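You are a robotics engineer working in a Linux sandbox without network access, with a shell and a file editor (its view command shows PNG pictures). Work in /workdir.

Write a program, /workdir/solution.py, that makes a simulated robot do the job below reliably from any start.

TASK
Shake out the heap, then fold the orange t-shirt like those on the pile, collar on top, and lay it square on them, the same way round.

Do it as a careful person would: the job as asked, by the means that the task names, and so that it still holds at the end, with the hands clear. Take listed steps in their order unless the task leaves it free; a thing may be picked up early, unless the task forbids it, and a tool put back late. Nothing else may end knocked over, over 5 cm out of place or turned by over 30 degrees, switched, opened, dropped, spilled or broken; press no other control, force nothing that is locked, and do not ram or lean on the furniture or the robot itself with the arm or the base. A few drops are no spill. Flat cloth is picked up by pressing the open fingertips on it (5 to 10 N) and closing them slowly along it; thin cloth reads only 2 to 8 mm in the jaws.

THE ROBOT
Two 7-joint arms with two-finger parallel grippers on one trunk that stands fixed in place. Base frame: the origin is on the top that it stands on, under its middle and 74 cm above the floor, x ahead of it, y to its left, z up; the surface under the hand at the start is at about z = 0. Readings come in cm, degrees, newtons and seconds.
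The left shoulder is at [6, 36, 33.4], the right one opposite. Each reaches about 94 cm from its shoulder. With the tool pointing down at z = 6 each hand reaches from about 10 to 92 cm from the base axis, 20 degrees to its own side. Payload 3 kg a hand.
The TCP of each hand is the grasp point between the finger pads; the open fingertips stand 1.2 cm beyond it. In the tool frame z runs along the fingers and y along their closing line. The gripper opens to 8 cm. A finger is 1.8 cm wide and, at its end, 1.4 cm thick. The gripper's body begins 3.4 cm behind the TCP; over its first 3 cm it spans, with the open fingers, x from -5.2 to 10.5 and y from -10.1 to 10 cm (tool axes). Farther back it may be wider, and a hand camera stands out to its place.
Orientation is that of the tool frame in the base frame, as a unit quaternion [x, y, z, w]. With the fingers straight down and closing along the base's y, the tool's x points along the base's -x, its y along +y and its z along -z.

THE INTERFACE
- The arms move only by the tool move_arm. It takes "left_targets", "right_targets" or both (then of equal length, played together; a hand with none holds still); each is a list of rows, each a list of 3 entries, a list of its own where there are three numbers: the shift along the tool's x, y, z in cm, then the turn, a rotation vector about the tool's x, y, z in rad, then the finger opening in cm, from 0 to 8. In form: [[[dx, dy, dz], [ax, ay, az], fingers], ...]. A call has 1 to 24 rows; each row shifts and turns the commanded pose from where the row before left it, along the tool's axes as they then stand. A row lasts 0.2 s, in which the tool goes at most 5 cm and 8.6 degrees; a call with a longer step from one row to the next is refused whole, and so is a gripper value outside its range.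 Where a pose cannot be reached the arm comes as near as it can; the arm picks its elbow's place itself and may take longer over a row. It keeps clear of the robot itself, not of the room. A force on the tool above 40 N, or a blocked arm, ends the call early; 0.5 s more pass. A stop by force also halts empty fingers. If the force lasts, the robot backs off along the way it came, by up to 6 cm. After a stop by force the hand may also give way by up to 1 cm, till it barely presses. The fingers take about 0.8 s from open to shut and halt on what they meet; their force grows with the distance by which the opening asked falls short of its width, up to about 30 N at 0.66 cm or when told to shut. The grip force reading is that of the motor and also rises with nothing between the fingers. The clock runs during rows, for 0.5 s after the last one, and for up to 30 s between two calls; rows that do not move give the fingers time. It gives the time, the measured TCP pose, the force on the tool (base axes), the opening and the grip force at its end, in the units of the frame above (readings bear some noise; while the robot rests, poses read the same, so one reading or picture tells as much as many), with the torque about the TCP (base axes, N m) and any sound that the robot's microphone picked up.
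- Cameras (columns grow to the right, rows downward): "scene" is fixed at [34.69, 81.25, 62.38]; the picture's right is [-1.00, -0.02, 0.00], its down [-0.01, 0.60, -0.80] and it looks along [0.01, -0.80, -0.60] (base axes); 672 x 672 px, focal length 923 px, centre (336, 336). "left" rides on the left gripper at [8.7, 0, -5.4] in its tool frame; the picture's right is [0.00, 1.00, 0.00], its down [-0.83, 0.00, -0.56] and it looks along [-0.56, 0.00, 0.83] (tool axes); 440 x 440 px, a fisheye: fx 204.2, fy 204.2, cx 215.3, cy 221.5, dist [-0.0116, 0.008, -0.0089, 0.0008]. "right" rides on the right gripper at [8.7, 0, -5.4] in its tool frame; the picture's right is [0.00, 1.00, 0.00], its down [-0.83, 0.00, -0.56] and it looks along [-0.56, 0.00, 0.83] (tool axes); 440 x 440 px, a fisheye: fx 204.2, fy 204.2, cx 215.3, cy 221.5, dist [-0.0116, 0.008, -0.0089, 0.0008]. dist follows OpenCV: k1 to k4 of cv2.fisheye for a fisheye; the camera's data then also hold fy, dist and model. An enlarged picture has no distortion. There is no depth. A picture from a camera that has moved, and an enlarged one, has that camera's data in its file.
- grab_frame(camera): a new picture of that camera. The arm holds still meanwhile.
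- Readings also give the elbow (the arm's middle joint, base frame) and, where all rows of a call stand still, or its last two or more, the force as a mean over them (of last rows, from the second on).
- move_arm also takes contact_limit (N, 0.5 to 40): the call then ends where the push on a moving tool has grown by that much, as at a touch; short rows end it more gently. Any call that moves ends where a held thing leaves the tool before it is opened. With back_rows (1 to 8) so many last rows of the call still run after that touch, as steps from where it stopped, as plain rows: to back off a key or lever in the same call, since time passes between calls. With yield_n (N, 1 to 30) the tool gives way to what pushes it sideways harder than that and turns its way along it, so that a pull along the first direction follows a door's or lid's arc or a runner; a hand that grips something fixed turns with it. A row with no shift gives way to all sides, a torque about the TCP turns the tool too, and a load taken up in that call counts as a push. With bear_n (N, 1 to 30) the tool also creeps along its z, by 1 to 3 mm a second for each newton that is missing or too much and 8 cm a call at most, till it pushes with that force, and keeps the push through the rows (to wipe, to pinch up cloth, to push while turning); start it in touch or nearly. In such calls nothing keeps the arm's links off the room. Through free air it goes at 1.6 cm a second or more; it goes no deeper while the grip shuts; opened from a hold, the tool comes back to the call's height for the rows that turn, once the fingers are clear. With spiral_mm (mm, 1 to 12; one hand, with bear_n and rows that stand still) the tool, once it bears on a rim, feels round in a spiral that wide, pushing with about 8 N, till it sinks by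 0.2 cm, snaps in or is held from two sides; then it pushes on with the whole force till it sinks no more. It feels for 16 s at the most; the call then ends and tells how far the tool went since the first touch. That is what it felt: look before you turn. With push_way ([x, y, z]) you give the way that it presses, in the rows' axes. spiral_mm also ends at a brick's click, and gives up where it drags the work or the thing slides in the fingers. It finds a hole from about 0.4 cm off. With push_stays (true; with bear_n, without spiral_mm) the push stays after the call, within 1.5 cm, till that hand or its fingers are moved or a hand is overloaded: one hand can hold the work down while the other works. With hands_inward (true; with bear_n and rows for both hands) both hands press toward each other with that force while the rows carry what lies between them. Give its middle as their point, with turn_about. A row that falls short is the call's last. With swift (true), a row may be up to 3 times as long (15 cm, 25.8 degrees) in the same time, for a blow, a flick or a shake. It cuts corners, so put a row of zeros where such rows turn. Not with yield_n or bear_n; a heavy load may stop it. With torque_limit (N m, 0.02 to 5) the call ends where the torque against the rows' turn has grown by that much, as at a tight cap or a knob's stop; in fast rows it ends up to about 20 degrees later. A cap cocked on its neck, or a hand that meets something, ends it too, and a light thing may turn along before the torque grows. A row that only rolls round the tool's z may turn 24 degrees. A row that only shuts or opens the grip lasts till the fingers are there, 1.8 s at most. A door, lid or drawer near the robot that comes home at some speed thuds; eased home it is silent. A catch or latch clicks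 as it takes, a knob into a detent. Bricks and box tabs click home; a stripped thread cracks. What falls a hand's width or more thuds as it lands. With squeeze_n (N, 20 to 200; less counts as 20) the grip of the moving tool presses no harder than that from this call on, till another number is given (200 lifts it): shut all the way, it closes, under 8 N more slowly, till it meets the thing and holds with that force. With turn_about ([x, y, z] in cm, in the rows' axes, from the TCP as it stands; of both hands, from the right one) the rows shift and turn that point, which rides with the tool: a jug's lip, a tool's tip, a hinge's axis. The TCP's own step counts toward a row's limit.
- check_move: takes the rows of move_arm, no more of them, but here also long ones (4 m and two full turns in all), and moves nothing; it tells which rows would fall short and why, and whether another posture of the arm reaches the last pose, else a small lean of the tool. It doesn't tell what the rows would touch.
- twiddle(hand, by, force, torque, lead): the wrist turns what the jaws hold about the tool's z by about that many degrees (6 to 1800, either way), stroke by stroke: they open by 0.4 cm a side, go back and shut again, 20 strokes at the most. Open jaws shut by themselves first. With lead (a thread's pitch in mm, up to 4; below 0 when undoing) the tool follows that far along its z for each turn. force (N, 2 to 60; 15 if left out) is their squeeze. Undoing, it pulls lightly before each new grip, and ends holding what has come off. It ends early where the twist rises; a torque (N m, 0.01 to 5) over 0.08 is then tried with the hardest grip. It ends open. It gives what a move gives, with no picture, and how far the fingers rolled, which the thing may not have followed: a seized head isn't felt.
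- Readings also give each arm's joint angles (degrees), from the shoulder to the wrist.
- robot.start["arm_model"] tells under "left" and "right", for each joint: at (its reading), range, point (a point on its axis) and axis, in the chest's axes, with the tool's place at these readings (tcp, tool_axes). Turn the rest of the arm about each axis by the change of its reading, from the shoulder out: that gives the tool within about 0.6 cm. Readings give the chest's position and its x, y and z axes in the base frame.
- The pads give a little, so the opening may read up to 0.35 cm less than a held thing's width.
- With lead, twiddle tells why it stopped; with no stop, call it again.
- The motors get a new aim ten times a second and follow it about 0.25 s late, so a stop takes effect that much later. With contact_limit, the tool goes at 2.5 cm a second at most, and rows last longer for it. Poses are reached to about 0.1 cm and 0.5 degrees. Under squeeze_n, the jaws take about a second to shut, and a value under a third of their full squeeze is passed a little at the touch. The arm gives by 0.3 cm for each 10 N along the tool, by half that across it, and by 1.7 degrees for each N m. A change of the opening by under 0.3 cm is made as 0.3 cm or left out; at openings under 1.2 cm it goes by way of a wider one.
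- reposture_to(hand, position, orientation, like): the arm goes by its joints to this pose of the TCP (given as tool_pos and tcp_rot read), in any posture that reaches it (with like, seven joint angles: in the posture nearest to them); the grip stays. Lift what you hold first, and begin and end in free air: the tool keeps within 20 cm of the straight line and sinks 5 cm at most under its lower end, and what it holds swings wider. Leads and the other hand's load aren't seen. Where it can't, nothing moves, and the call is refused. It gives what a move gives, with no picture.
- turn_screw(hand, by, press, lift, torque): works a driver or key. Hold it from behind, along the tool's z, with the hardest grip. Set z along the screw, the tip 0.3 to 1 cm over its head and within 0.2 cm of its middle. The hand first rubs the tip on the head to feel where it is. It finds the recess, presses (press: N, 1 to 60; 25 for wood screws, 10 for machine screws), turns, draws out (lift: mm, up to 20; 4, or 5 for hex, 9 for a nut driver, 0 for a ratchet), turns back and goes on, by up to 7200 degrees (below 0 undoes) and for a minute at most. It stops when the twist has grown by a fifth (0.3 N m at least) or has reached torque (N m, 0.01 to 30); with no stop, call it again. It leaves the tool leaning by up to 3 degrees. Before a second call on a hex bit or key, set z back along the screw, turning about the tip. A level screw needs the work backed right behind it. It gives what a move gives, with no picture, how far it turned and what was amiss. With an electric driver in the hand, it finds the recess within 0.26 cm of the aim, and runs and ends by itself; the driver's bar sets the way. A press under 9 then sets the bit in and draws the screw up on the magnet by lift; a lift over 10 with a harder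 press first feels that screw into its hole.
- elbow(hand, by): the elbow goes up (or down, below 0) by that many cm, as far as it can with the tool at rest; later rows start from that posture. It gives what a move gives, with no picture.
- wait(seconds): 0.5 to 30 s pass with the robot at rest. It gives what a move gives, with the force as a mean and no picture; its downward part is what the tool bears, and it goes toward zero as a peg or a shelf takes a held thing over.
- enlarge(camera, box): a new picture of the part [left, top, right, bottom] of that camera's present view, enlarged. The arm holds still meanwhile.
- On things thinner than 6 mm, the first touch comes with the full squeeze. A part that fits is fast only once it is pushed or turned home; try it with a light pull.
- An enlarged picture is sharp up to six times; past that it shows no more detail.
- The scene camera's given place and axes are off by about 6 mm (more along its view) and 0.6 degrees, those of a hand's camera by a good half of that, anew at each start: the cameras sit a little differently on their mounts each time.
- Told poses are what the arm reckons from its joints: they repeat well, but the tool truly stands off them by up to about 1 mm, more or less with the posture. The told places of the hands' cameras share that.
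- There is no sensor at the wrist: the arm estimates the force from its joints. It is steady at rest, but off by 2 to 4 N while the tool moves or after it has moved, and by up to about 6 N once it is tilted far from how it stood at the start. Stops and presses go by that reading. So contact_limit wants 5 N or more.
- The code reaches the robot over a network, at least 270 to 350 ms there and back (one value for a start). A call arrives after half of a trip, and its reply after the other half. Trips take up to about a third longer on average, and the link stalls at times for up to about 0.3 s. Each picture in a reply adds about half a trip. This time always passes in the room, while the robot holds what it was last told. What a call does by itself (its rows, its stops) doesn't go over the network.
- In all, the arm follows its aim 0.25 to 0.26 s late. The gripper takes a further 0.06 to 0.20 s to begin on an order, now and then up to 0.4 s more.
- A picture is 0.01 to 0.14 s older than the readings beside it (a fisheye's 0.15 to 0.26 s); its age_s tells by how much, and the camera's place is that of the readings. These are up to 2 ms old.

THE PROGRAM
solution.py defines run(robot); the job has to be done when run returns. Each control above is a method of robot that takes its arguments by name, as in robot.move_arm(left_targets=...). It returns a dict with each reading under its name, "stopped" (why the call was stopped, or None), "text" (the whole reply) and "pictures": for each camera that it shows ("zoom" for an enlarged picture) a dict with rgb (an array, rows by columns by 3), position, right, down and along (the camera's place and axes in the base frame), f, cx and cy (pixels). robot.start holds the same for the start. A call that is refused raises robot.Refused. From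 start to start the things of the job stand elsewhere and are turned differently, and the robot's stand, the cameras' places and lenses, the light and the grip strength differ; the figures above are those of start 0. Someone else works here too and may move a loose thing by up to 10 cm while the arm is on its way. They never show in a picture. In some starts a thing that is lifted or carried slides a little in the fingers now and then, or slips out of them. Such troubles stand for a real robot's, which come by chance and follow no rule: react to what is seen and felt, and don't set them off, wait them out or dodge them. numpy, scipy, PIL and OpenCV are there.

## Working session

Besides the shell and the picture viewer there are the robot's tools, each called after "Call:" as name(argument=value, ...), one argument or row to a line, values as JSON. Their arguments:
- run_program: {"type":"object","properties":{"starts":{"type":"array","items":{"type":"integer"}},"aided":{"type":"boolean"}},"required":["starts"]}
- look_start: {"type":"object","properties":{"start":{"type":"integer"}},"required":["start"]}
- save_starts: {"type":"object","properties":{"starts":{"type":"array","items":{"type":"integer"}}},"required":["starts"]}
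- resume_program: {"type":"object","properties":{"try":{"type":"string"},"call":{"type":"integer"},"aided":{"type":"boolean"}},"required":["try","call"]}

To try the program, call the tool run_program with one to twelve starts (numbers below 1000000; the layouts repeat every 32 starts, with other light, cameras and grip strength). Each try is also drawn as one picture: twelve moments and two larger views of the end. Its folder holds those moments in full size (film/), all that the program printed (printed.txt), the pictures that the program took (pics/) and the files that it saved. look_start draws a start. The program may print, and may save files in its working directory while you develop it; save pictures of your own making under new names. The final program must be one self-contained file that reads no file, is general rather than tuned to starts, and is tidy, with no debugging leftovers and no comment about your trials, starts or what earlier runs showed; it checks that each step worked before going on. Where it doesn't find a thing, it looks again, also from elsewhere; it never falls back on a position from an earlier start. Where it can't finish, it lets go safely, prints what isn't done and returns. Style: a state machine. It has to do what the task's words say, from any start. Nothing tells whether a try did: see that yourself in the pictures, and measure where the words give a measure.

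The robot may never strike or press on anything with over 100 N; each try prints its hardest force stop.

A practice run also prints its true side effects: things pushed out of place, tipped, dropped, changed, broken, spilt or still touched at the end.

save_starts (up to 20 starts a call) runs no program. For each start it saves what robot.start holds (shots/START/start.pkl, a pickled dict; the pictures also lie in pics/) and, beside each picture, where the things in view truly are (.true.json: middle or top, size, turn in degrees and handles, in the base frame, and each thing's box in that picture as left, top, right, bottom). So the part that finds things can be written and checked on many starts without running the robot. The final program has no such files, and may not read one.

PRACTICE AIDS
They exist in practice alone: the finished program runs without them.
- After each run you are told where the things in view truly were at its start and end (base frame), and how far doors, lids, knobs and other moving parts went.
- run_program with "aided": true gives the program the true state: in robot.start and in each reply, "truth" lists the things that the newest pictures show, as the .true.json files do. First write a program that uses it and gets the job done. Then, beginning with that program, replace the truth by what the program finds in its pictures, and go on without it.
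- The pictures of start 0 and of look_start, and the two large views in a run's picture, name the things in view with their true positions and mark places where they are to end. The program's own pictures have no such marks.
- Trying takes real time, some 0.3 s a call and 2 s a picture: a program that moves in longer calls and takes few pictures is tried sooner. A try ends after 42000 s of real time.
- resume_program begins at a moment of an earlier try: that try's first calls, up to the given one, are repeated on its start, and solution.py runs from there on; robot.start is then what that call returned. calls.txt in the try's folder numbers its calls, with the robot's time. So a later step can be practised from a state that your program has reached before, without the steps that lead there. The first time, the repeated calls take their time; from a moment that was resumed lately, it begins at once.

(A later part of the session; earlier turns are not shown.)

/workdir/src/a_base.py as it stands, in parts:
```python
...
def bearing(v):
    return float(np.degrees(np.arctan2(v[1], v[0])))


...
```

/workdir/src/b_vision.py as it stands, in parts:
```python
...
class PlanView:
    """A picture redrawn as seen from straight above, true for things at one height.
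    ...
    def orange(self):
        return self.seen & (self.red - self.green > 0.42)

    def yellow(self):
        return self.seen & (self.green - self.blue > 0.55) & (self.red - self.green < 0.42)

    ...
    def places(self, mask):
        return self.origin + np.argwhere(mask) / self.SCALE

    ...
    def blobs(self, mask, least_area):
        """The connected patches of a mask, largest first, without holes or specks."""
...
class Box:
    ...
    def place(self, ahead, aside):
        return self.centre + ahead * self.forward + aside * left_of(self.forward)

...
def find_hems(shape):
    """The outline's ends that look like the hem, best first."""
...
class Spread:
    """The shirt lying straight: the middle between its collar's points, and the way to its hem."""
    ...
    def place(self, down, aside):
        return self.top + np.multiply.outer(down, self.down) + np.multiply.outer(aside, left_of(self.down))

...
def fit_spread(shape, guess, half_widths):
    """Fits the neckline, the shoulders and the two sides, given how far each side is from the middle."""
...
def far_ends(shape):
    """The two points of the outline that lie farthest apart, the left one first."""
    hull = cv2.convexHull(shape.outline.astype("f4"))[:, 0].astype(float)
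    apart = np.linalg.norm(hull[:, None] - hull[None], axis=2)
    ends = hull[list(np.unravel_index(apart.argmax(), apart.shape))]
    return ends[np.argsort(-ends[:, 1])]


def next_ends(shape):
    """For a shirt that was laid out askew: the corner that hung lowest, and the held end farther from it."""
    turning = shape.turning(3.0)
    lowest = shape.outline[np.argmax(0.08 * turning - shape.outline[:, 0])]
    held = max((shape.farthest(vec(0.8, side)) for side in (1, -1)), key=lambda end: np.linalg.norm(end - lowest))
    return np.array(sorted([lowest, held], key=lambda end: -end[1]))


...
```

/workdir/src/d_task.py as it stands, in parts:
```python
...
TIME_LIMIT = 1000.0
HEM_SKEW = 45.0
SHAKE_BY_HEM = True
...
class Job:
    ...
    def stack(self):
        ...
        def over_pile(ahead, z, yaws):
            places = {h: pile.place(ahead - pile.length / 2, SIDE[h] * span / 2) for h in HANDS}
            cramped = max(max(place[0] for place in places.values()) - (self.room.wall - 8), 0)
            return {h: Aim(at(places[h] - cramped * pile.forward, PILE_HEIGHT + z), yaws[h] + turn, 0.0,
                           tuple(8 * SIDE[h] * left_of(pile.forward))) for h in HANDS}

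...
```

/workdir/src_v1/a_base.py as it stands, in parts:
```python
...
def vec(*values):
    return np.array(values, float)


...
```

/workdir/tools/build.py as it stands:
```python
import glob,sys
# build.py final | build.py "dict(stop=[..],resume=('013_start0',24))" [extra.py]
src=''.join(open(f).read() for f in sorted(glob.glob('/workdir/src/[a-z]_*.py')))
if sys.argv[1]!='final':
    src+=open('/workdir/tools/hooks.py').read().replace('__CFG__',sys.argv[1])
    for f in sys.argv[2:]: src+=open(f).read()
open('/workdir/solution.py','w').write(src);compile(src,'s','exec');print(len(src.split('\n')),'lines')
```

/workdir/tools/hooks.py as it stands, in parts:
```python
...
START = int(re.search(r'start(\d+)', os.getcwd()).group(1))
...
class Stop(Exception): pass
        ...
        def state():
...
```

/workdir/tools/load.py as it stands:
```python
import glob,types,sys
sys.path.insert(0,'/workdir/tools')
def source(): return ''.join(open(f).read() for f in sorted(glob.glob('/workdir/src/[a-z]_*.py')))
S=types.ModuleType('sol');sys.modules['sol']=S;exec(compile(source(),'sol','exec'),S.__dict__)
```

```bash
cd /workdir; python3 - <<'E'
p='/workdir/src/d_task.py'; s=open(p).read()
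s=s.replace('''            cramped = max(max(place[0] for place in places.values()) - (self.room.wall - 8), 0)
''','''            reach = np.linalg.norm(places["left"] - self.room.shoulders["left"][:2])
            cramped = max(places["left"][0] - self.room.wall + 8, places["right"][0] - self.room.wall + 8,
                          1.3 * (reach - 88), 0)
''');open(p,'w').write(s)
E
cat > tools/x_var.py <<'E'
VAR = {35:(45,1),41:(0,1),43:(45,0),61:(0,0),62:(45,1),32:(0,1),39:(45,0),46:(0,0),48:(45,1),54:(0,1),38:(45,0),50:(45,1)}
HEM_SKEW, SHAKE_BY_HEM = VAR.get(START, (45, 1))
E
cd tools; export OMP_NUM_THREADS=1; python3 mock.py 3 19 | cut -c1-300; sed -i 's/^HEM_SKEW = 45.0/HEM_SKEW = 0.0/' ../src/d_task.py;  python3 mock.py 9 29 0 14 22| cut -c1-300; sed -i 's/^HEM_SKEW = 0.0/HEM_SKEW = 45.0/' ../src/d_task.py
cat > t_inspect.py <<'E'
# replays the look decisions on stored zoom pictures of a run
from load import S; import sys,glob,pickle,re,numpy as np
np.set_printoptions(precision=1,suppress=True,linewidth=200)
for d in sorted(glob.glob(f'/workdir/runs/{sys.argv[1]}_start*'),key=lambda d:int(d.split('start')[1])):
    st=pickle.load(open(sorted(glob.glob(d+'/state*.pkl'),key=lambda f:int(re.search(r'state(\d+)',f).group(1)))[2],'rb'))
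    room=st['room']
    for p in pickle.load(open(d+'/pics.pkl','rb'))[4:]:
        if not p['zoom'] or p['tag']!='inspect': continue
        v=S.PlanView(p,.6,(2,room['wall']-.5,-50,room['left']),st['table_colours'][p['cam']]); sh=v.blobs(v.orange()|v.yellow(),60)[0]
        hem=next((h for h in S.find_hems(sh) if h.error<5),None)
        g=S.Spread(hem.middle,-hem.up) if hem else S.Spread(sh.centre,S.vec(1,0))
        sp=S.fit_spread(sh,g,dict.fromkeys(S.HANDS,15.6))
        print(d[-7:],p['call'],'area %.0f'%sh.area,'hem',hem and (hem.up,round(hem.error,1)),'spread',sp.top,'%.1f L%.1f mis %.2f'%(S.bearing(sp.down),sp.length,sp.misfit),'next',S.next_ends(sh).ravel(),'far',S.far_ends(sh).ravel())
E
python3 t_inspect.py 013
```

```text
The shirt lies folded on the pile.
3 wall 75 ['stack', 'check'] 21 top 20,0 L 43 rows 698 calls 94 cpu 8 | _hem.rel.r(30,-20)
The shirt lies folded on the pile.
19 wall 65 ['stack', 'check'] 21 top 16,0 L 43 rows 689 calls 93 cpu 7 | over.rel.l(-10,-20) _hem.rel.l(30,10) _hem.rel.r(30,-20)
The shirt lies folded on the pile.
9 wall 55 ['stack', 'check'] 21 top 11,0 L 41 rows 685 calls 93 cpu 8 | over.pin.l(25,0) over.pin.r(25,0) _hem.rel.l(30,10) _hem.rel.r(30,-20) tack.rel.r(25,-5)
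The shirt lies folded on the pile.
29 wall 50 ['stack', 'check'] 21 top 11,0 L 36 rows 715 calls 93 cpu 8 | hang.pin.l(15,-20) open.rel.l(-10,-30) open.rel.r(-10,30) over.pin.l(25,0) over.pin.r(30,0) _hem.rel.l(25,10) _hem.rel.r(30,-20) tack.rel.r(35,5)
The shirt lies folded on the pile.
0 wall 65 ['stack', 'check'] 21 top 16,0 L 43 rows 686 calls 94 cpu 8 | _hem.rel.l(30,10) _hem.rel.r(30,-20) tack.rel.r(30,-20)
The shirt lies folded on the pile.
14 wall 75 ['stack', 'check'] 21 top 20,11 L 43 rows 693 calls 93 cpu 8 | _hem.rel.l(30,10) _hem.rel.r(25,-15) tack.rel.r(30,-5)
The shirt lies folded on the pile.
22 wall 75 ['stack', 'check'] 21 top 20,0 L 43 rows 691 calls 93 cpu 8 | _hem.rel.r(30,-20)
_start0 9 area 296 hem None spread [31.9 34.6] 0.1 L18.1 mis 12.72 next [30.9 34.8 49.7 22.6] far [32.8 39.4 49.9 22.7]
_start0 19 area 439 hem None spread [31.8 -0.4] 18.2 L12.7 mis 17.02 next [ 33.2  20.1  38.6 -20.2] far [ 40.7  25.   37.9 -20.6]
_start0 31 area 775 hem None spread [35.2  3.4] -4.6 L22.7 mis 1.75 next [ 35.9  17.8  60.7 -20.8] far [ 36.1  18.   60.7 -20.8]
_start0 43 area 433 hem None spread [31.6  7.9] 8.7 L13.5 mis 11.64 next [ 29.9  20.5  43.4 -16.3] far [ 40.2  25.2  38.2 -17.8]
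_start1 8 area 308 hem None spread [32.4 33.5] -12.1 L19.2 mis 12.09 next [31.5 34.1 48.  18.1] far [34.3 38.2 47.8 18. ]
_start1 18 area 565 hem None spread [27.8  1.1] 9.6 L17.4 mis 11.07 next [46.9 22.3 27.8 -0.7] far [ 41.   25.8  37.5 -20.6]
_start1 28 area 1086 hem (array([1., 0.]), np.float64(0.7)) spread [58.   0.8] -179.7 L31.7 mis 1.00 next [ 26.6  16.   55.6 -24.9] far [ 26.8  16.2  55.6 -24.9]
_start1 36 area 1074 hem (array([1., 0.]), np.float64(1.0)) spread [57.9  0.7] -179.9 L31.2 mis 0.98 next [ 27.   16.2  55.6 -24.8] far [ 27.2  16.4  55.6 -24.8]
_start1 47 area 1295 hem (array([-1., -0.]), np.float64(2.8)) spread [11.9 -5.4] 10.7 L42.9 mis 1.33 next [53.1 13.7 11.8 -1.9] far [ 18.3  20.4  53.4 -13.1]
_start3 8 area 300 hem None spread [41.3 28.7] -2.1 L18.3 mis 12.63 next [40.3 28.7 59.  16. ] far [42.3 33.3 59.  16. ]
_start3 18 area 472 hem None spread [32.8  8.2] -9.4 L14.0 mis 10.77 next [ 35.3  19.1  39.2 -19.7] far [ 44.6  27.2  37.7 -20.5]
_start3 28 area 982 hem None spread [34.8 -4.9] 18.2 L29.0 mis 1.11 next [ 31.9  11.   63.8 -24.2] far [ 60.   24.8  63.1 -24.4]
_start3 40 area 529 hem None spread [ 31.3 -11.2] 14.9 L11.4 mis 16.03 next [41.1 24.9 30.3 -7.8] far [ 38.8  26.2  39.  -19.8]
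_start4 8 area 301 hem None spread [39.  37.2] -13.8 L19.0 mis 12.34 next [38.1 37.6 53.9 21.4] far [40.9 41.7 53.7 21.3]
_start4 18 area 558 hem None spread [29.3 -6.3] 17.3 L14.5 mis 15.27 next [45.7 23.8 27.6 -1.3] far [ 38.1  26.6  37.5 -20.6]
_start4 28 area 1049 hem (array([1. , 0.1]), np.float64(0.4)) spread [62.7  0.1] -177.2 L30.7 mis 0.91 next [ 31.2  13.2  61.4 -24.7] far [ 59.2  23.8  60.1 -25.4]
_start4 39 area 1355 hem (array([-1., -0.]), np.float64(1.9)) spread [17.3 -2.1] 2.9 L41.2 mis 0.64 next [ 17.5   0.6  59.2 -15.3] far [ 58.1  15.7  26.  -23.4]
_start4 58 area 1050 hem (array([-1.,  0.]), np.float64(4.7)) spread [17.5 -3. ] 4.7 L41.2 mis 5.84 next [ 18.8   5.7  59.1 -15.2] far [ 58.    9.2  25.8 -23.2]
_start6 8 area 310 hem None spread [45.7 37.1] -2.7 L16.5 mis 14.83 next [45.2 34.3 61.3 21.9] far [49.8 42.9 58.4 20.1]
_start6 18 area 493 hem None spread [30.4 -0.5] 19.3 L13.7 mis 16.06 next [ 29.   21.2  39.2 -20.2] far [ 34.   23.7  37.5 -20.6]
_start6 28 area 1223 hem (array([1., 0.]), np.float64(1.8)) spread [65.6 -2.3] 176.6 L35.1 mis 1.42 next [ 30.2  13.7  61.2 -23.2] far [ 63.   22.8  32.  -16.9]
_start6 35 area 1221 hem (array([1. , 0.1]), np.float64(1.3)) spread [65.4 -2.9] 175.3 L34.9 mis 1.48 next [ 29.8  13.5  61.1 -23.3] far [ 62.8  22.8  32.3 -17.3]
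_start6 46 area 1392 hem (array([-1. ,  0.1]), np.float64(0.5)) spread [18.7  2.7] -4.2 L44.0 mis 0.82 next [63.5 14.4 18.2 -0.6] far [ 63.5  14.4  25.6 -21.4]
_start7 8 area 296 hem None spread [34.7 49.2] 8.2 L15.4 mis 12.48 next [35.1 52.  51.  35.9] far [38.4 55.8 48.6 34.2]
_start7 18 area 534 hem None spread [30.1 -6.2] 18.5 L13.8 mis 16.12 next [46.4 24.5 28.2 -0.1] far [ 39.1  27.4  38.2 -19.2]
_start7 28 area 1042 hem (array([1. , 0.1]), np.float64(0.8)) spread [58.8 -0.7] -178.7 L31.5 mis 0.86 next [ 27.5  13.8  56.7 -25.4] far [ 56.5  23.7  56.3 -25.6]
_start7 39 area 1281 hem (array([-1. ,  0.1]), np.float64(1.8)) spread [12.4  3.8] -1.8 L42.2 mis 0.62 next [54.1 18.1 12.5 -0.9] far [ 54.3  18.   20.6 -17.3]
start14 8 area 312 hem None spread [42.  44.1] -13.5 L19.4 mis 12.10 next [41.  44.4 57.2 28.1] far [44.  48.7 57.2 28.1]
start14 18 area 583 hem None spread [27.4 11. ] 17.7 L20.3 mis 10.67 next [ 26.6  24.7  39.  -11.4] far [ 44.4  32.5  37.5 -12.3]
start14 28 area 1116 hem None spread [33.8 -0.7] 21.9 L32.6 mis 1.96 next [ 31.1  17.1  63.1 -19.5] far [ 60.   29.   62.6 -19.6]
start14 37 area 1132 hem None spread [33.8 -0.8] 22.2 L32.8 mis 1.91 next [ 31.   17.   64.1 -19. ] far [ 31.1  17.2  64.1 -19. ]
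start14 46 area 1136 hem None spread [33.8 -0.7] 22.0 L32.7 mis 2.05 next [ 31.1  16.9  65.  -18.6] far [ 31.2  17.2  65.  -18.6]
start16 8 area 293 hem None spread [32.2 52.8] -24.5 L18.9 mis 12.31 next [30.6 48.6 46.7 36.9] far [35.3 57.1 43.5 34.9]
start16 18 area 438 hem None spread [31.8  8.5] 23.2 L12.8 mis 17.47 next [ 30.6  28.4  39.4 -10.1] far [ 41.3  35.   38.2 -10.5]
start16 28 area 1020 hem None spread [33.6  0.5] 17.8 L30.7 mis 1.45 next [ 31.6  17.4  63.5 -18.5] far [ 60.7  30.   63.1 -18.7]
start16 35 area 1041 hem None spread [33.9  0.1] 18.1 L30.6 mis 1.40 next [ 31.9  17.   63.3 -18.3] far [ 61.3  29.6  56.4 -18.3]
start17 8 area 302 hem None spread [26.3 33.3] 7.6 L18.4 mis 12.61 next [25.2 33.3 45.7 23.6] far [26.4 38.1 45.9 23.8]
start17 18 area 411 hem None spread [31.5  6.1] 14.9 L13.2 mis 15.07 next [ 30.4  11.7  39.7 -20.4] far [ 42.7  25.1  38.2 -21.2]
start17 30 area 727 hem None spread [35.6  2.2] -5.0 L21.8 mis 1.51 next [ 36.6  17.5  56.  -24.6] far [ 57.7  23.   55.7 -24.6]
start17 37 area 753 hem None spread [35.7  1.8] -4.2 L22.0 mis 1.53 next [ 36.8  18.   56.7 -24.2] far [ 57.5  22.5  56.  -24.3]
start17 44 area 759 hem None spread [35.5  3.1] -5.3 L22.4 mis 1.48 next [ 36.8  18.   56.7 -24.1] far [ 57.5  22.5  56.  -24.3]
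start19 8 area 307 hem None spread [32.3 36.2] -8.8 L19.2 mis 12.23 next [31.4 36.5 48.5 21.5] far [34.  40.9 48.5 21.5]
start19 18 area 527 hem None spread [30.4 -6.5] 17.8 L15.5 mis 15.56 next [47.1 20.7 28.9 -0.7] far [ 42.1  23.3  37.8 -21.3]
start19 28 area 1071 hem (array([ 1., -0.]), np.float64(0.9)) spread [59.8  2. ] 178.8 L32.3 mis 0.90 next [ 59.3  21.8  28.1 -13.1] far [ 28.9  18.6  57.4 -23. ]
start19 37 area 1068 hem (array([1., 0.]), np.float64(1.1)) spread [59.3  2.2] -179.1 L32.2 mis 0.88 next [ 27.3  17.5  57.6 -22.8] far [ 27.5  17.7  57.6 -22.8]
start22 8 area 296 hem None spread [37.  34.4] 14.3 L17.1 mis 12.31 next [36.2 34.2 56.7 25.3] far [37.3 39.1 56.8 25.5]
start22 18 area 542 hem None spread [28.9 -7. ] 20.1 L15.2 mis 12.85 next [44.  22.  26.9 -1.3] far [ 38.   25.6  37.9 -20.6]
start22 28 area 1018 hem (array([1., 0.]), np.float64(0.5)) spread [64.   0.7] 179.8 L30.6 mis 0.81 next [ 33.6  15.6  61.9 -24.1] far [ 33.7  15.8  61.9 -24.1]
start22 39 area 1403 hem (array([-1. , -0.1]), np.float64(1.5)) spread [19.7 -2.3] 2.5 L43.3 mis 0.72 next [60.4 14.7 19.7 -7.1] far [ 28.7  21.7  63.3 -14.8]
start27 8 area 298 hem None spread [45.5 35.7] -6.8 L18.2 mis 12.51 next [44.6 36.  62.  21.7] far [47.  40.4 62.  21.7]
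start27 18 area 517 hem None spread [30.6 -7.7] 19.9 L12.2 mis 15.47 next [45.8 21.1 29.1 -0.7] far [ 34.6  23.   37.4 -21.1]
start27 28 area 1131 hem (array([1., 0.]), np.float64(0.9)) spread [63.3 -0.5] 179.9 L33.5 mis 1.15 next [ 29.3  13.3  60.8 -23.9] far [ 63.8  22.1  31.2 -16. ]
start27 39 area 1347 hem (array([-1. ,  0.1]), np.float64(1.0)) spread [18.9 -0.1] 0.4 L42.9 mis 0.87 next [62.  14.8 18.2 -3. ] far [ 62.   14.8  27.4 -22.1]
```

```bash
cd /workdir; python3 tools/build.py "dict(limit={'hang':1,'recover':4,'stack':2,'shake_open':3,'turn_over':2},real=9000)" tools/x_var.py
```

```text
1333 lines
```

Call:
run_program(
  starts=[35,41,43,61,62,32,39,46,48,54,38,50],
  aided=true,
)

```text
start 35: the program ran to its end; ended at 205 s after 78 calls; force stops 1, the hardest at 56 N; side effects: none; picture: runs/021_start35/film.png
truly, at the start (base frame, cm): orange t-shirt middle [50.8, 26.2, 3.2], its own corners (two of the hem, then the upper outer ends) [[42.8, 22.7, 0.2], [49.6, 26.2, 0.1], [57.5, 17.4, 0.1], [43.6, 32.1, 0.1]], the middle of its top edge [60.1, 25.3, 0.2], 21% lying open
truly, at the end (base frame, cm): orange t-shirt middle [42.6, -0.6, 0.7], its own corners (two of the hem, then the upper outer ends) [[59.6, 5.0, 2.1], [57.9, -11.1, 0.7], [32.2, -22.3, 0.9], [32.4, 4.8, 3.1]], the middle of its top edge [22.9, 1.8, 0.2], 68% lying open; folded teal t-shirt middle [52.4, -36.4, 3.1], turned -103.0 degrees; folded white t-shirt middle [52.3, -36.3, 1.0], turned -105.0 degrees
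fold_side: a hand did not get to its place
fold_side: a hand did not get to its place
fold_side: a hand did not get to its place
inspect_sides: stopped in row 12 (right hand): the force on the tool passed its limit at 56 N (the readings are from after the stop); the commanded pose is now the measured one
survey@0 inspect@4 hang@7 inspect@14 shake_open@17 inspect@24 turn_over@27 inspect@35 inspect_sides@39 pull_sleeve@41 inspect_sides@46 fold_side@49 inspect_sides@55 fold_side@58 recover@59 inspect_sides@59 fold_side@63 recover@65 inspect_sides@65 fold_side@70 recover@72 inspect_sides@72 recover@74 inspect_sides@74 hang@78 t 203.4 real 2772

start 41: the program ran to its end; ended at 113 s after 39 calls; force stops 3, the hardest at 54 N; side effects: none; picture: runs/021_start41/film.png
truly, at the start (base frame, cm): orange t-shirt middle [30.5, 31.9, 3.2], its own corners (two of the hem, then the upper outer ends) [[22.9, 27.6, 0.2], [29.3, 31.8, 0.1], [38.0, 23.9, 0.1], [22.6, 37.0, 0.1]], the middle of its top edge [39.8, 32.0, 0.2], 21% lying open
truly, at the end (base frame, cm): orange t-shirt middle [37.7, 6.7, 1.5], its own corners (two of the hem, then the upper outer ends) [[37.5, 11.9, 0.2], [45.6, 11.8, 0.1], [37.3, -19.0, 0.9], [34.2, 24.1, 0.6]], the middle of its top edge [33.6, 3.2, 0.2], 34% lying open; folded teal t-shirt middle [30.9, -42.1, 3.1], turned -70.0 degrees; folded white t-shirt middle [30.6, -41.6, 1.0], turned -72.0 degrees
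shake_open: stopped in row 12 (left hand): the force on the tool passed its limit at 47 N (the readings are from after the stop); the commanded pose is now the measured one
shake_open: stopped in row 12 (left hand): the force on the tool passed its limit at 50 N (the readings are from after the stop); the commanded pose is now the measured one
shake_open: stopped in row 12 (left hand): the force on the tool passed its limit at 54 N (the readings are from after the stop); the commanded pose is now the measured one
survey@0 inspect@4 hang@7 inspect@14 shake_open@17 recover@20 inspect@21 shake_open@24 recover@27 inspect@28 shake_open@31 recover@34 inspect@35 shake_open@39 t 111.7 real 2219

start 43: the program ran to its end; ended at 28 s after 14 calls; force stops 1, the hardest at 54 N; side effects: none; picture: runs/021_start43/film.png
truly, at the start (base frame, cm): orange t-shirt middle [30.1, 30.4, 3.2], its own corners (two of the hem, then the upper outer ends) [[21.6, 32.3, 0.2], [29.1, 31.1, 0.1], [30.3, 19.4, 0.1], [27.7, 39.4, 0.1]], the middle of its top edge [37.1, 24.3, 0.2], 21% lying open
truly, at the end (base frame, cm): orange t-shirt middle [30.1, 30.2, 3.1], its own corners (two of the hem, then the upper outer ends) [[21.6, 32.3, 0.2], [29.1, 31.1, 0.1], [30.6, 19.4, 0.2], [27.7, 39.4, 0.1]], the middle of its top edge [37.1, 24.2, 0.2], 21% lying open; folded teal t-shirt middle [28.6, -42.2, 3.1], turned -117.0 degrees; folded white t-shirt middle [28.5, -41.3, 1.0], turned -120.0 degrees
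hang: stopped in row 12 (left hand): the force on the tool passed its limit at 54 N (the readings are from after the stop); the commanded pose is now the measured one
survey@0 inspect@4 hang@7 recover@10 inspect@11 hang@14 t 26.4 real 419

start 61: the program ran to its end; ended at 128 s after 45 calls; force stops 3, the hardest at 72 N; side effects: none; picture: runs/021_start61/film.png
truly, at the start (base frame, cm): orange t-shirt middle [28.1, 33.0, 3.2], its own corners (two of the hem, then the upper outer ends) [[19.4, 32.9, 0.2], [27.0, 33.5, 0.1], [30.9, 22.4, 0.1], [23.7, 41.3, 0.1]], the middle of its top edge [36.4, 28.7, 0.2], 21% lying open
truly, at the end (base frame, cm): orange t-shirt middle [36.7, 2.8, 1.0], its own corners (two of the hem, then the upper outer ends) [[25.3, 18.0, 0.6], [20.1, -6.5, 0.3], [38.3, -22.0, 0.8], [40.8, 23.5, 1.2]], the middle of its top edge [34.6, 0.0, 0.6], 50% lying open; folded teal t-shirt middle [33.2, -42.5, 3.1], turned -99.0 degrees; folded white t-shirt middle [33.0, -42.7, 1.0], turned -102.0 degrees
turn_over: stopped in row 12 (left hand): the force on the tool passed its limit at 60 N (the readings are from after the stop); the commanded pose is now the measured one
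turn_over: stopped in row 12 (left hand): the force on the tool passed its limit at 51 N (the readings are from after the stop); the commanded pose is now the measured one
recover: stopped in row 4 (right hand): the force on the tool passed its limit at 72 N (the readings are from after the stop); the commanded pose is now the measured one
survey@0 inspect@4 hang@7 inspect@14 shake_open@17 inspect@24 turn_over@27 recover@30 inspect@31 turn_over@34 recover@38 recover@39 inspect@40 turn_over@45 t 127.3 real 2186

start 62: the program ran to its end; ended at 126 s after 47 calls; force stops 1, the hardest at 53 N; side effects: none; picture: runs/021_start62/film.png
truly, at the start (base frame, cm): orange t-shirt middle [35.7, 43.6, 3.2], its own corners (two of the hem, then the upper outer ends) [[27.0, 42.3, 0.2], [34.5, 43.9, 0.1], [39.8, 33.4, 0.1], [30.2, 51.2, 0.1]], the middle of its top edge [44.4, 40.3, 0.2], 20% lying open
truly, at the end (base frame, cm): orange t-shirt middle [38.8, 7.4, 0.6], its own corners (two of the hem, then the upper outer ends) [[19.2, 22.2, 0.6], [22.3, -6.4, 0.2], [46.3, -15.8, 1.3], [46.8, 29.0, 1.7]], the middle of its top edge [38.1, 7.3, 0.6], 68% lying open; folded teal t-shirt middle [30.2, -25.6, 3.1], turned -113.0 degrees; folded white t-shirt middle [30.0, -24.7, 1.0], turned -115.0 degrees
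turn_over: a pinch came up empty
recover: stopped in row 2 (right hand): the force on the tool passed its limit at 53 N (the readings are from after the stop); the commanded pose is now the measured one
turn_over: a pinch came up empty
survey@0 inspect@4 hang@7 inspect@14 shake_open@17 inspect@24 turn_over@27 recover@31 recover@32 inspect@33 turn_over@37 recover@42 inspect@43 turn_over@47 t 125.0 real 1911

start 32: the program ran to its end; ended at 287 s after 116 calls; force stops 0; side effects: none; picture: runs/021_start32/film.png
truly, at the start (base frame, cm): orange t-shirt middle [42.1, 31.9, 3.2], its own corners (two of the hem, then the upper outer ends) [[34.2, 28.2, 0.2], [40.9, 31.9, 0.1], [49.0, 23.3, 0.1], [34.6, 37.5, 0.1]], the middle of its top edge [51.4, 31.3, 0.2], 21% lying open
truly, at the end (base frame, cm): orange t-shirt middle [33.7, -1.9, 2.4], its own corners (two of the hem, then the upper outer ends) [[33.3, 2.0, 7.7], [28.8, -4.4, 1.1], [27.2, -1.4, 1.1], [32.9, -7.3, 2.8]], the middle of its top edge [32.3, -1.2, 0.2], 17% lying open; folded teal t-shirt middle [34.3, -35.7, 3.1], turned -80.0 degrees; folded white t-shirt middle [34.2, -34.8, 1.0], turned -83.0 degrees
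fold_side: a hand did not get to its place
fold_hem: stopped in row 11 (right hand): the arm was blocked (forearm on the other arm); the commanded pose is now the measured one
fold_hem: stopped in row 11 (right hand): the arm was blocked (forearm on the other arm); the commanded pose is now the measured one
stack: a hand did not get to its place
survey@0 inspect@4 hang@7 inspect@14 shake_open@17 inspect@24 turn_over@27 inspect@35 inspect_sides@38 pull_sleeve@40 inspect_sides@46 fold_side@49 recover@50 inspect_sides@50 fold_side@54 inspect_sides@60 fold_side@64 inspect_sides@69 fold_hem@72 recover@76 inspect_sides@77 fold_hem@81 recover@85 inspect_sides@86 fold_hem@90 inspect_packet@96 stack@103 recover@108 inspect_packet@110 hang@116 t 286.1 real 3779

start 39: the program ran to its end; ended at 291 s after 108 calls; force stops 2, the hardest at 60 N; side effects: child tee is still touched; picture: runs/021_start39/film.png
truly, at the start (base frame, cm): orange t-shirt middle [44.8, 46.2, 3.2], its own corners (two of the hem, then the upper outer ends) [[36.1, 45.4, 0.2], [43.7, 46.6, 0.1], [48.4, 35.8, 0.1], [39.7, 54.0, 0.1]], the middle of its top edge [53.4, 42.5, 0.2], 21% lying open
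truly, at the end (base frame, cm): orange t-shirt middle [35.4, 2.7, 1.1], its own corners (two of the hem, then the upper outer ends) [[56.0, 6.8, 1.1], [55.1, 2.5, 1.2], [25.2, -1.4, 5.2], [22.3, 4.9, 2.3]], the middle of its top edge [16.1, -0.2, 0.7], 45% lying open; folded white t-shirt middle [42.2, -33.9, 1.0], turned -106.0 degrees; folded teal t-shirt middle [42.3, -34.1, 3.1], turned -104.0 degrees
turn_over: stopped in row 12 (right hand): the force on the tool passed its limit at 48 N (the readings are from after the stop); the commanded pose is now the measured one
recover: stopped in row 3 (right hand): the force on the tool passed its limit at 60 N (the readings are from after the stop); the commanded pose is now the measured one
fold_side: a hand did not get to its place
fold_hem: stopped in row 3 (right hand): the arm was blocked; the commanded pose is now the measured one
fold_hem: stopped in row 11 (left hand): the arm was blocked (forearm on the other arm); the commanded pose is now the measured one
survey@0 inspect@4 hang@7 inspect@14 shake_open@17 inspect@24 turn_over@27 recover@30 recover@31 inspect@32 turn_over@35 inspect@43 inspect_sides@47 pull_sleeve@49 inspect_sides@55 pull_sleeve@58 inspect_sides@63 fold_side@66 inspect_sides@71 fold_side@75 recover@79 inspect_sides@81 fold_side@84 inspect_sides@90 fold_hem@94 recover@99 inspect_sides@101 fold_hem@105 recover@108 t 290.6 real 3814

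start 46: the program ran to its end; ended at 249 s after 88 calls; force stops 0; side effects: none; picture: runs/021_start46/film.png
truly, at the start (base frame, cm): orange t-shirt middle [52.2, 40.0, 3.2], its own corners (two of the hem, then the upper outer ends) [[43.6, 38.2, 0.2], [51.0, 40.2, 0.1], [57.0, 30.1, 0.1], [46.3, 47.2, 0.1]], the middle of its top edge [61.1, 37.3, 0.2], 21% lying open
truly, at the end (base frame, cm): orange t-shirt middle [44.2, 5.5, 0.8], its own corners (two of the hem, then the upper outer ends) [[57.2, 12.0, 3.5], [57.8, -3.5, 3.1], [32.8, -13.2, 0.8], [37.0, 2.6, 1.5]], the middle of its top edge [24.8, 8.3, 0.2], 61% lying open; folded teal t-shirt middle [41.0, -29.4, 3.1], turned -122.0 degrees; folded white t-shirt middle [40.9, -28.6, 1.0], turned -124.0 degrees
fold_side: a hand did not get to its place
fold_side: a hand did not get to its place
fold_side: a hand did not get to its place
inspect_sides: a hand did not get to its place
fold_side: a hand did not get to its place
survey@0 inspect@4 hang@7 inspect@14 shake_open@17 inspect@24 turn_over@29 inspect@36 inspect_sides@39 pull_sleeve@42 inspect_sides@47 fold_side@50 recover@51 inspect_sides@51 fold_side@55 inspect_sides@62 fold_side@67 recover@68 inspect_sides@68 fold_side@72 recover@78 inspect_sides@80 recover@82 inspect_sides@82 fold_side@85 recover@88 t 248.7 real 2849

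start 48: the program ran to its end; ended at 183 s after 63 calls; force stops 0; side effects: none; picture: runs/021_start48/film.png
truly, at the start (base frame, cm): orange t-shirt middle [40.3, 46.8, 3.2], its own corners (two of the hem, then the upper outer ends) [[31.6, 46.8, 0.2], [39.2, 47.3, 0.1], [43.0, 36.2, 0.1], [36.0, 55.1, 0.1]], the middle of its top edge [48.5, 42.4, 0.2], 21% lying open; folded teal t-shirt middle [49.1, -26.1, 3.1], turned -105.0 degrees; folded white t-shirt middle [48.9, -25.8, 1.0], turned -108.0 degrees
truly, at the end (base frame, cm): orange t-shirt middle [43.1, 7.9, 0.7], its own corners (two of the hem, then the upper outer ends) [[64.4, 16.0, 0.9], [60.4, -1.1, 1.6], [32.8, -10.5, 0.9], [33.4, 6.1, 2.4]], the middle of its top edge [23.0, 9.4, 0.2], 65% lying open; folded teal t-shirt middle [49.1, -26.1, 3.1], turned -105.0 degrees; folded white t-shirt middle [48.9, -25.8, 1.0], turned -108.0 degrees; yellow peg middle [35.5, -45.5, 0.8], turned -10.0 degrees; flowerpot middle [48.0, -49.5, 4.5], turned -180.0 degrees
fold_side: a hand did not get to its place
fold_side: a hand did not get to its place
inspect_sides: a hand did not get to its place
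inspect_sides: stopped in row 8 (right hand): the arm was blocked; the commanded pose is now the measured one
inspect_sides: stopped in row 3 (right hand): the arm was blocked (forearm on something outside); the commanded pose is now the measured one
survey@0 inspect@4 hang@7 inspect@14 shake_open@17 inspect@24 turn_over@27 inspect@35 inspect_sides@38 fold_side@40 inspect_sides@45 fold_side@49 recover@53 inspect_sides@55 fold_side@58 recover@60 inspect_sides@60 recover@61 inspect_sides@61 recover@62 inspect_sides@62 recover@63 t 182.6 real 2812

start 54: the program ran to its end; ended at 366 s after 124 calls; force stops 1, the hardest at 50 N; side effects: none; picture: runs/021_start54/film.png
truly, at the start (base frame, cm): orange t-shirt middle [47.1, 34.4, 3.2], its own corners (two of the hem, then the upper outer ends) [[39.9, 29.4, 0.2], [45.9, 34.1, 0.1], [55.3, 27.1, 0.1], [38.8, 38.7, 0.1]], the middle of its top edge [56.3, 35.3, 0.2], 21% lying open
truly, at the end (base frame, cm): orange t-shirt middle [54.0, -39.6, 6.0], its own corners (two of the hem, then the upper outer ends) [[62.7, -34.1, 5.1], [65.3, -41.9, 4.9], [54.6, -35.8, 6.9], [56.1, -42.0, 6.1]], the middle of its top edge [63.8, -36.3, 6.1], 23% lying open; folded teal t-shirt middle [55.2, -39.3, 3.1], turned -83.0 degrees; folded white t-shirt middle [55.2, -38.6, 1.0], turned -85.0 degrees; flowerpot middle [53.0, -64.5, 4.5], turned 180.0 degrees
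turn_over: stopped in row 12 (left hand): the force on the tool passed its limit at 50 N (the readings are from after the stop); the commanded pose is now the measured one
fold_side: a hand did not get to its place
fold_side: a hand did not get to its place
The shirt lies folded on the pile.
survey@0 inspect@4 hang@7 inspect@14 shake_open@17 inspect@24 shake_open@27 inspect@35 turn_over@38 recover@41 inspect@42 turn_over@45 inspect@54 inspect_sides@58 pull_sleeve@61 inspect_sides@66 fold_side@69 recover@70 inspect_sides@70 fold_side@74 inspect_sides@81 fold_side@85 recover@86 inspect_sides@86 fold_side@90 inspect_sides@97 fold_hem@101 inspect_packet@107 stack@115 check@121 t 364.9 real 4461

start 38: the program ran to its end; ended at 283 s after 98 calls; force stops 0; side effects: none; picture: runs/021_start38/film.png
truly, at the start (base frame, cm): orange t-shirt middle [55.6, 32.2, 3.2], its own corners (two of the hem, then the upper outer ends) [[46.8, 32.3, 0.2], [54.5, 32.7, 0.1], [58.1, 21.5, 0.1], [51.3, 40.5, 0.1]], the middle of its top edge [63.7, 27.7, 0.2], 21% lying open
truly, at the end (base frame, cm): orange t-shirt middle [33.5, 1.6, 2.5], its own corners (two of the hem, then the upper outer ends) [[26.9, 10.0, 0.2], [30.8, -3.8, 0.2], [28.9, -1.9, 0.8], [30.4, 2.8, 1.1]], the middle of its top edge [34.5, 0.3, 0.2], 21% lying open; folded teal t-shirt middle [35.5, -45.3, 3.1], turned -78.0 degrees; folded white t-shirt middle [35.4, -44.4, 1.0], turned -80.0 degrees
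stack: a hand did not get to its place
survey@0 inspect@4 hang@7 inspect@14 shake_open@17 inspect@24 turn_over@27 inspect@34 inspect_sides@38 pull_sleeve@40 inspect_sides@45 pull_sleeve@48 inspect_sides@53 fold_side@56 inspect_sides@62 fold_side@65 inspect_sides@70 fold_hem@73 inspect_packet@79 stack@87 recover@91 inspect_packet@93 hang@98 t 281.6 real 4293

start 50: the program ran to its end; ended at 82 s after 31 calls; force stops 0; side effects: none; picture: runs/021_start50/film.png
truly, at the start (base frame, cm): orange t-shirt middle [35.4, 44.5, 3.2], its own corners (two of the hem, then the upper outer ends) [[26.7, 45.1, 0.2], [34.4, 45.1, 0.1], [37.4, 33.7, 0.1], [31.6, 53.0, 0.1]], the middle of its top edge [43.3, 39.5, 0.2], 21% lying open
truly, at the end (base frame, cm): orange t-shirt middle [37.7, 0.9, 0.7], its own corners (two of the hem, then the upper outer ends) [[46.2, 24.7, 2.8], [30.7, 6.2, 1.4], [48.6, -22.3, 0.9], [16.5, 9.6, 0.1]], the middle of its top edge [28.1, -13.5, 0.2], 68% lying open; folded teal t-shirt middle [32.9, -31.0, 3.1], turned -81.0 degrees; folded white t-shirt middle [32.8, -30.1, 1.0], turned -84.0 degrees; flowerpot middle [33.0, -54.5, 4.5], turned 180.0 degrees
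shake_open: the hands have no room to take the shirt there
shake_open: the hands have no room to take the shirt there
survey@0 inspect@4 hang@7 inspect@14 shake_open@17 inspect@24 shake_open@27 recover@27 inspect@27 shake_open@29 recover@29 inspect@29 shake_open@31 t 78.5 real 1720
```

```bash
cd /workdir; for s in 41 43 61 62; do echo "#### $s"; grep -B2 -A1 -E 'stopped' runs/021_start$s/log.txt | cut -c1-230; done; grep -E 'turn_over' runs/021_start62/log.txt | cut -c1-200
```

```text
#### 41
18 shake_open move_arm t=45.3 n=17 L(35.5,22.4,13.0) g3.97 Fz-0.2 J(8,-10,17,163,12,36) R(38.1,-18.2,13.0) g4.0 Fz1.2 J(50,-5,-22,159,2,30)  
19 shake_open move_arm t=46.9 n=4 L(35.4,22.4,2.3) g3.97 Fz-2.1 J(15,16,9,156,-53,26) R(38.2,-18.2,2.4) g4.0 Fz0.4 J(60,20,-26,154,-13,17)  
20 shake_open move_arm t=52.2 n=12 L(35.4,22.4,1.7) g0.8 Fz2.1 J(16,17,8,156,-56,25) R(38.0,-18.1,1.6) g0.46 Fz8.6 J(59,22,-25,154,-12,15) stopped in row 12 (left hand): the force on the tool passed its limit at 47 N (the readings
21 recover move_arm t=60.9 n=9 L(35.3,24.5,11.7) g3.04 Fz-2.9 J(12,-4,17,160,-26,44) R(38.0,-20.2,11.6) g3.04 Fz0.1 J(59,1,-28,154,-21,42)  
--
25 shake_open move_arm t=71.5 n=19 L(35.5,22.8,12.9) g4.0 Fz-2.4 J(21,-9,2,164,8,35) R(37.9,-18.0,13.1) g4.0 Fz1.2 J(67,-6,-39,160,-4,30)  
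26 shake_open move_arm t=72.9 n=3 L(35.6,22.8,2.4) g4.0 Fz-1.5 J(33,15,-10,159,-44,16) R(37.8,-18.1,2.2) g4.0 Fz1.1 J(72,23,-34,154,5,17)  
27 shake_open move_arm t=78.3 n=12 L(35.4,22.7,1.8) g0.52 Fz0.8 J(34,17,-11,159,-46,15) R(38.1,-18.1,1.5) g0.62 Fz0.5 J(71,24,-33,154,6,15) stopped in row 12 (left hand): the force on the tool passed its limit at 50 N (the reading
28 recover move_arm t=81.0 n=9 L(35.4,24.7,11.6) g3.05 Fz-0.7 J(27,-5,-1,162,-25,40) R(38.0,-20.1,11.4) g3.0 Fz0.6 J(80,2,-49,154,-20,42)  
--
32 shake_open move_arm t=91.4 n=17 L(34.7,23.2,13.1) g4.0 Fz-1.4 J(11,-10,9,163,25,40) R(37.8,-18.2,12.9) g4.0 Fz1.3 J(88,-10,-64,160,-13,30)  
33 shake_open move_arm t=93.0 n=4 L(34.8,23.2,2.3) g4.0 Fz-2.2 J(11,16,17,159,74,12) R(37.8,-18.2,2.3) g4.0 Fz1.0 J(86,27,-43,154,26,18)  
34 shake_open move_arm t=97.7 n=12 L(34.8,23.3,1.7) g0.48 Fz0.4 J(11,17,17,159,76,11) R(37.8,-18.3,1.5) g0.46 Fz-0.2 J(84,29,-40,154,27,16) stopped in row 12 (left hand): the force on the tool passed its limit at 54 N (the reading
35 recover move_arm t=105.8 n=10 L(34.7,25.3,11.5) g2.99 Fz-1.6 J(9,-4,3,161,35,45) R(37.9,-20.3,11.5) g3.04 Fz0.2 J(120,13,-85,155,-1,39)  
#### 43
8 hang move_arm t=13.4 n=13 L(31.6,20.0,13.1) g2.99 Fz1.4 J(15,-10,21,163,-4,43) R(36.0,-46.9,37.9) g8.01 Fz0.1 J(19,-44,-30,144,-20,86)  
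9 hang move_arm t=15.0 n=3 L(31.6,20.1,2.2) g2.99 Fz0.8 J(16,16,16,157,-32,31) R(36.0,-46.9,37.9) g8.01 Fz-0.2 J(19,-44,-30,144,-20,86)  
10 hang move_arm t=19.9 n=12 L(31.7,19.9,1.7) g0.34 Fz2.1 J(16,17,15,156,-33,31) R(36.0,-46.9,37.9) g8.01 Fz-0.4 J(19,-44,-30,144,-20,86) stopped in row 12 (left hand): the force on the tool passed its limit at 54 N (the readings 
11 recover move_arm t=22.9 n=9 L(31.6,22.0,11.7) g2.99 Fz0.0 J(13,-7,21,162,-12,44) R(36.0,-46.9,37.9) g8.01 Fz-0.5 J(19,-44,-30,144,-20,86)  
#### 61
28 turn_over move_arm t=73.0 n=9 L(26.4,19.8,13.0) g3.5 Fz-1.6 J(3,-13,38,164,11,53) R(21.3,-7.5,12.8) g3.54 Fz0.3 J(46,-7,16,160,8,41)  
29 turn_over move_arm t=74.7 n=3 L(26.6,19.6,2.3) g3.5 Fz-0.6 J(-2,16,32,162,-0,28) R(21.4,-7.3,2.4) g3.54 Fz0.7 J(38,16,20,158,34,20)  
30 turn_over move_arm t=78.2 n=12 L(25.9,18.2,1.7) g0.23 Fz1.4 J(-0,18,32,162,-1,27) R(21.4,-5.7,1.7) g0.28 Fz4.0 J(40,19,20,156,33,20) stopped in row 12 (left hand): the force on the tool passed its limit at 60 N (the readings ar
31 recover move_arm t=90.5 n=9 L(25.8,20.2,11.7) g3.04 Fz-2.7 J(-6,-9,41,163,21,54) R(21.4,-7.8,11.7) g2.97 Fz-0.3 J(35,-4,19,159,32,44)  
--
36 turn_over move_arm t=104.8 n=16 L(26.4,18.0,13.1) g3.43 Fz-1.2 J(29,-11,11,164,9,50) R(21.7,-5.9,13.0) g3.52 Fz-0.3 J(22,-14,48,167,-2,23)  
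37 turn_over move_arm t=107.4 n=5 L(26.4,17.9,2.3) g3.43 Fz-0.8 J(26,13,12,164,14,23) R(21.8,-6.0,2.2) g3.52 Fz0.1 J(20,20,34,159,6,13)  
38 turn_over move_arm t=110.7 n=12 L(26.0,16.6,1.6) g0.32 Fz12.8 J(27,15,14,162,15,22) R(22.0,-4.5,1.6) g0.39 Fz8.0 J(24,22,31,157,4,12) stopped in row 12 (left hand): the force on the tool passed its limit at 51 N (the readings a
39 recover move_arm t=113.1 n=13 L(25.9,16.6,1.7) g1.03 Fz-0.3 J(24,15,17,163,20,21) R(21.9,-4.7,1.7) g0.97 Fz-0.5 J(-3,32,49,158,10,10) stopped in row 4 (right hand): the force on the tool passed its limit at 72 N (the readings a
40 recover move_arm t=117.0 n=11 L(25.9,18.6,11.7) g3.04 Fz-2.3 J(22,-7,16,163,12,51) R(21.9,-6.7,11.7) g2.97 Fz0.2 J(-50,36,82,162,14,32)  
#### 62
30 turn_over move_arm t=81.8 n=8 L(20.8,22.1,2.2) g3.48 Fz-0.1 J(-27,23,39,166,40,37) R(21.7,-6.5,2.3) g3.5 Fz-0.4 J(55,16,6,156,-48,24)  
31 turn_over move_arm t=85.1 n=12 L(21.2,20.5,1.8) g0.0 Fz8.3 J(-26,26,40,165,41,35) R(22.8,-5.5,1.7) g0.35 Fz3.3 J(54,19,6,153,-49,24)  
32 recover move_arm t=87.1 n=10 L(21.1,20.5,1.9) g0.97 Fz5.1 J(-25,25,40,165,41,35) R(22.9,-5.5,1.8) g0.45 Fz3.0 J(54,19,6,153,-49,24) stopped in row 2 (right hand): the force on the tool passed its limit at 53 N (the readings are
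33 recover move_arm t=90.9 n=10 L(21.1,22.4,11.8) g3.0 Fz-1.6 J(-20,-2,37,165,34,68) R(22.9,-7.5,11.7) g3.05 Fz-0.6 J(51,-3,14,158,-26,41)  
28 turn_over move_arm t=76.0 n=13 L(29.4,14.5,25.5) g5.78 Fz1.9 J(10,-39,32,162,27,60) R(28.8,-14.4,25.5) g5.8 Fz0.0 J(34,-33,10,161,5,59)  
29 turn_over move_arm t=79.2 n=12 L(20.8,22.1,13.0) g3.48 Fz1.6 J(-5,-14,50,164,13,65) R(21.6,-6.7,13.0) g3.5 Fz0.1 J(51,-7,12,161,2,38)  
30 turn_over move_arm t=81.8 n=8 L(20.8,22.1,2.2) g3.48 Fz-0.1 J(-27,23,39,166,40,37) R(21.7,-6.5,2.3) g3.5 Fz-0.4 J(55,16,6,156,-48,24)  
31 turn_over move_arm t=85.1 n=12 L(21.2,20.5,1.8) g0.0 Fz8.3 J(-26,26,40,165,41,35) R(22.8,-5.5,1.7) g0.35 Fz3.3 J(54,19,6,153,-49,24)  
38 turn_over move_arm t=103.3 n=13 L(30.0,14.4,25.4) g5.8 Fz1.1 J(-1,-43,43,160,34,64) R(29.1,-13.6,25.5) g5.8 Fz0.8 J(40,-33,3,162,6,55)  
39 turn_over move_arm t=106.6 n=12 L(20.4,21.3,12.8) g3.5 Fz1.8 J(-19,-26,74,163,23,68) R(22.2,-5.7,12.9) g3.5 Fz0.6 J(57,-7,5,162,5,33)  
40 turn_over elbow t=108.3 n=0 L(20.4,21.3,12.9) g3.5 Fz1.0 J(5,-12,45,164,7,64) R(22.2,-5.7,12.9) g3.5 Fz0.3 J(57,-7,5,162,5,33)  
41 turn_over move_arm t=111.0 n=9 L(20.5,21.4,2.3) g3.5 Fz-0.2 J(-15,20,31,166,48,40) R(22.2,-5.6,2.3) g3.5 Fz0.4 J(65,16,-5,157,-33,15)  
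42 turn_over move_arm t=114.2 n=12 L(21.1,19.9,1.8) g0.0 Fz3.9 J(-14,23,32,164,49,39) R(23.5,-4.6,1.7) g0.47 Fz2.7 J(64,19,-5,155,-33,14)  
```

```bash
cd /workdir; python3 tools/rows.py 021 32 35 38 39 46 48 54 s=2.9 per=9 grid=0 box=5,72,-32,40 skip=1
```

```text
(1358, 1872, 3)
```

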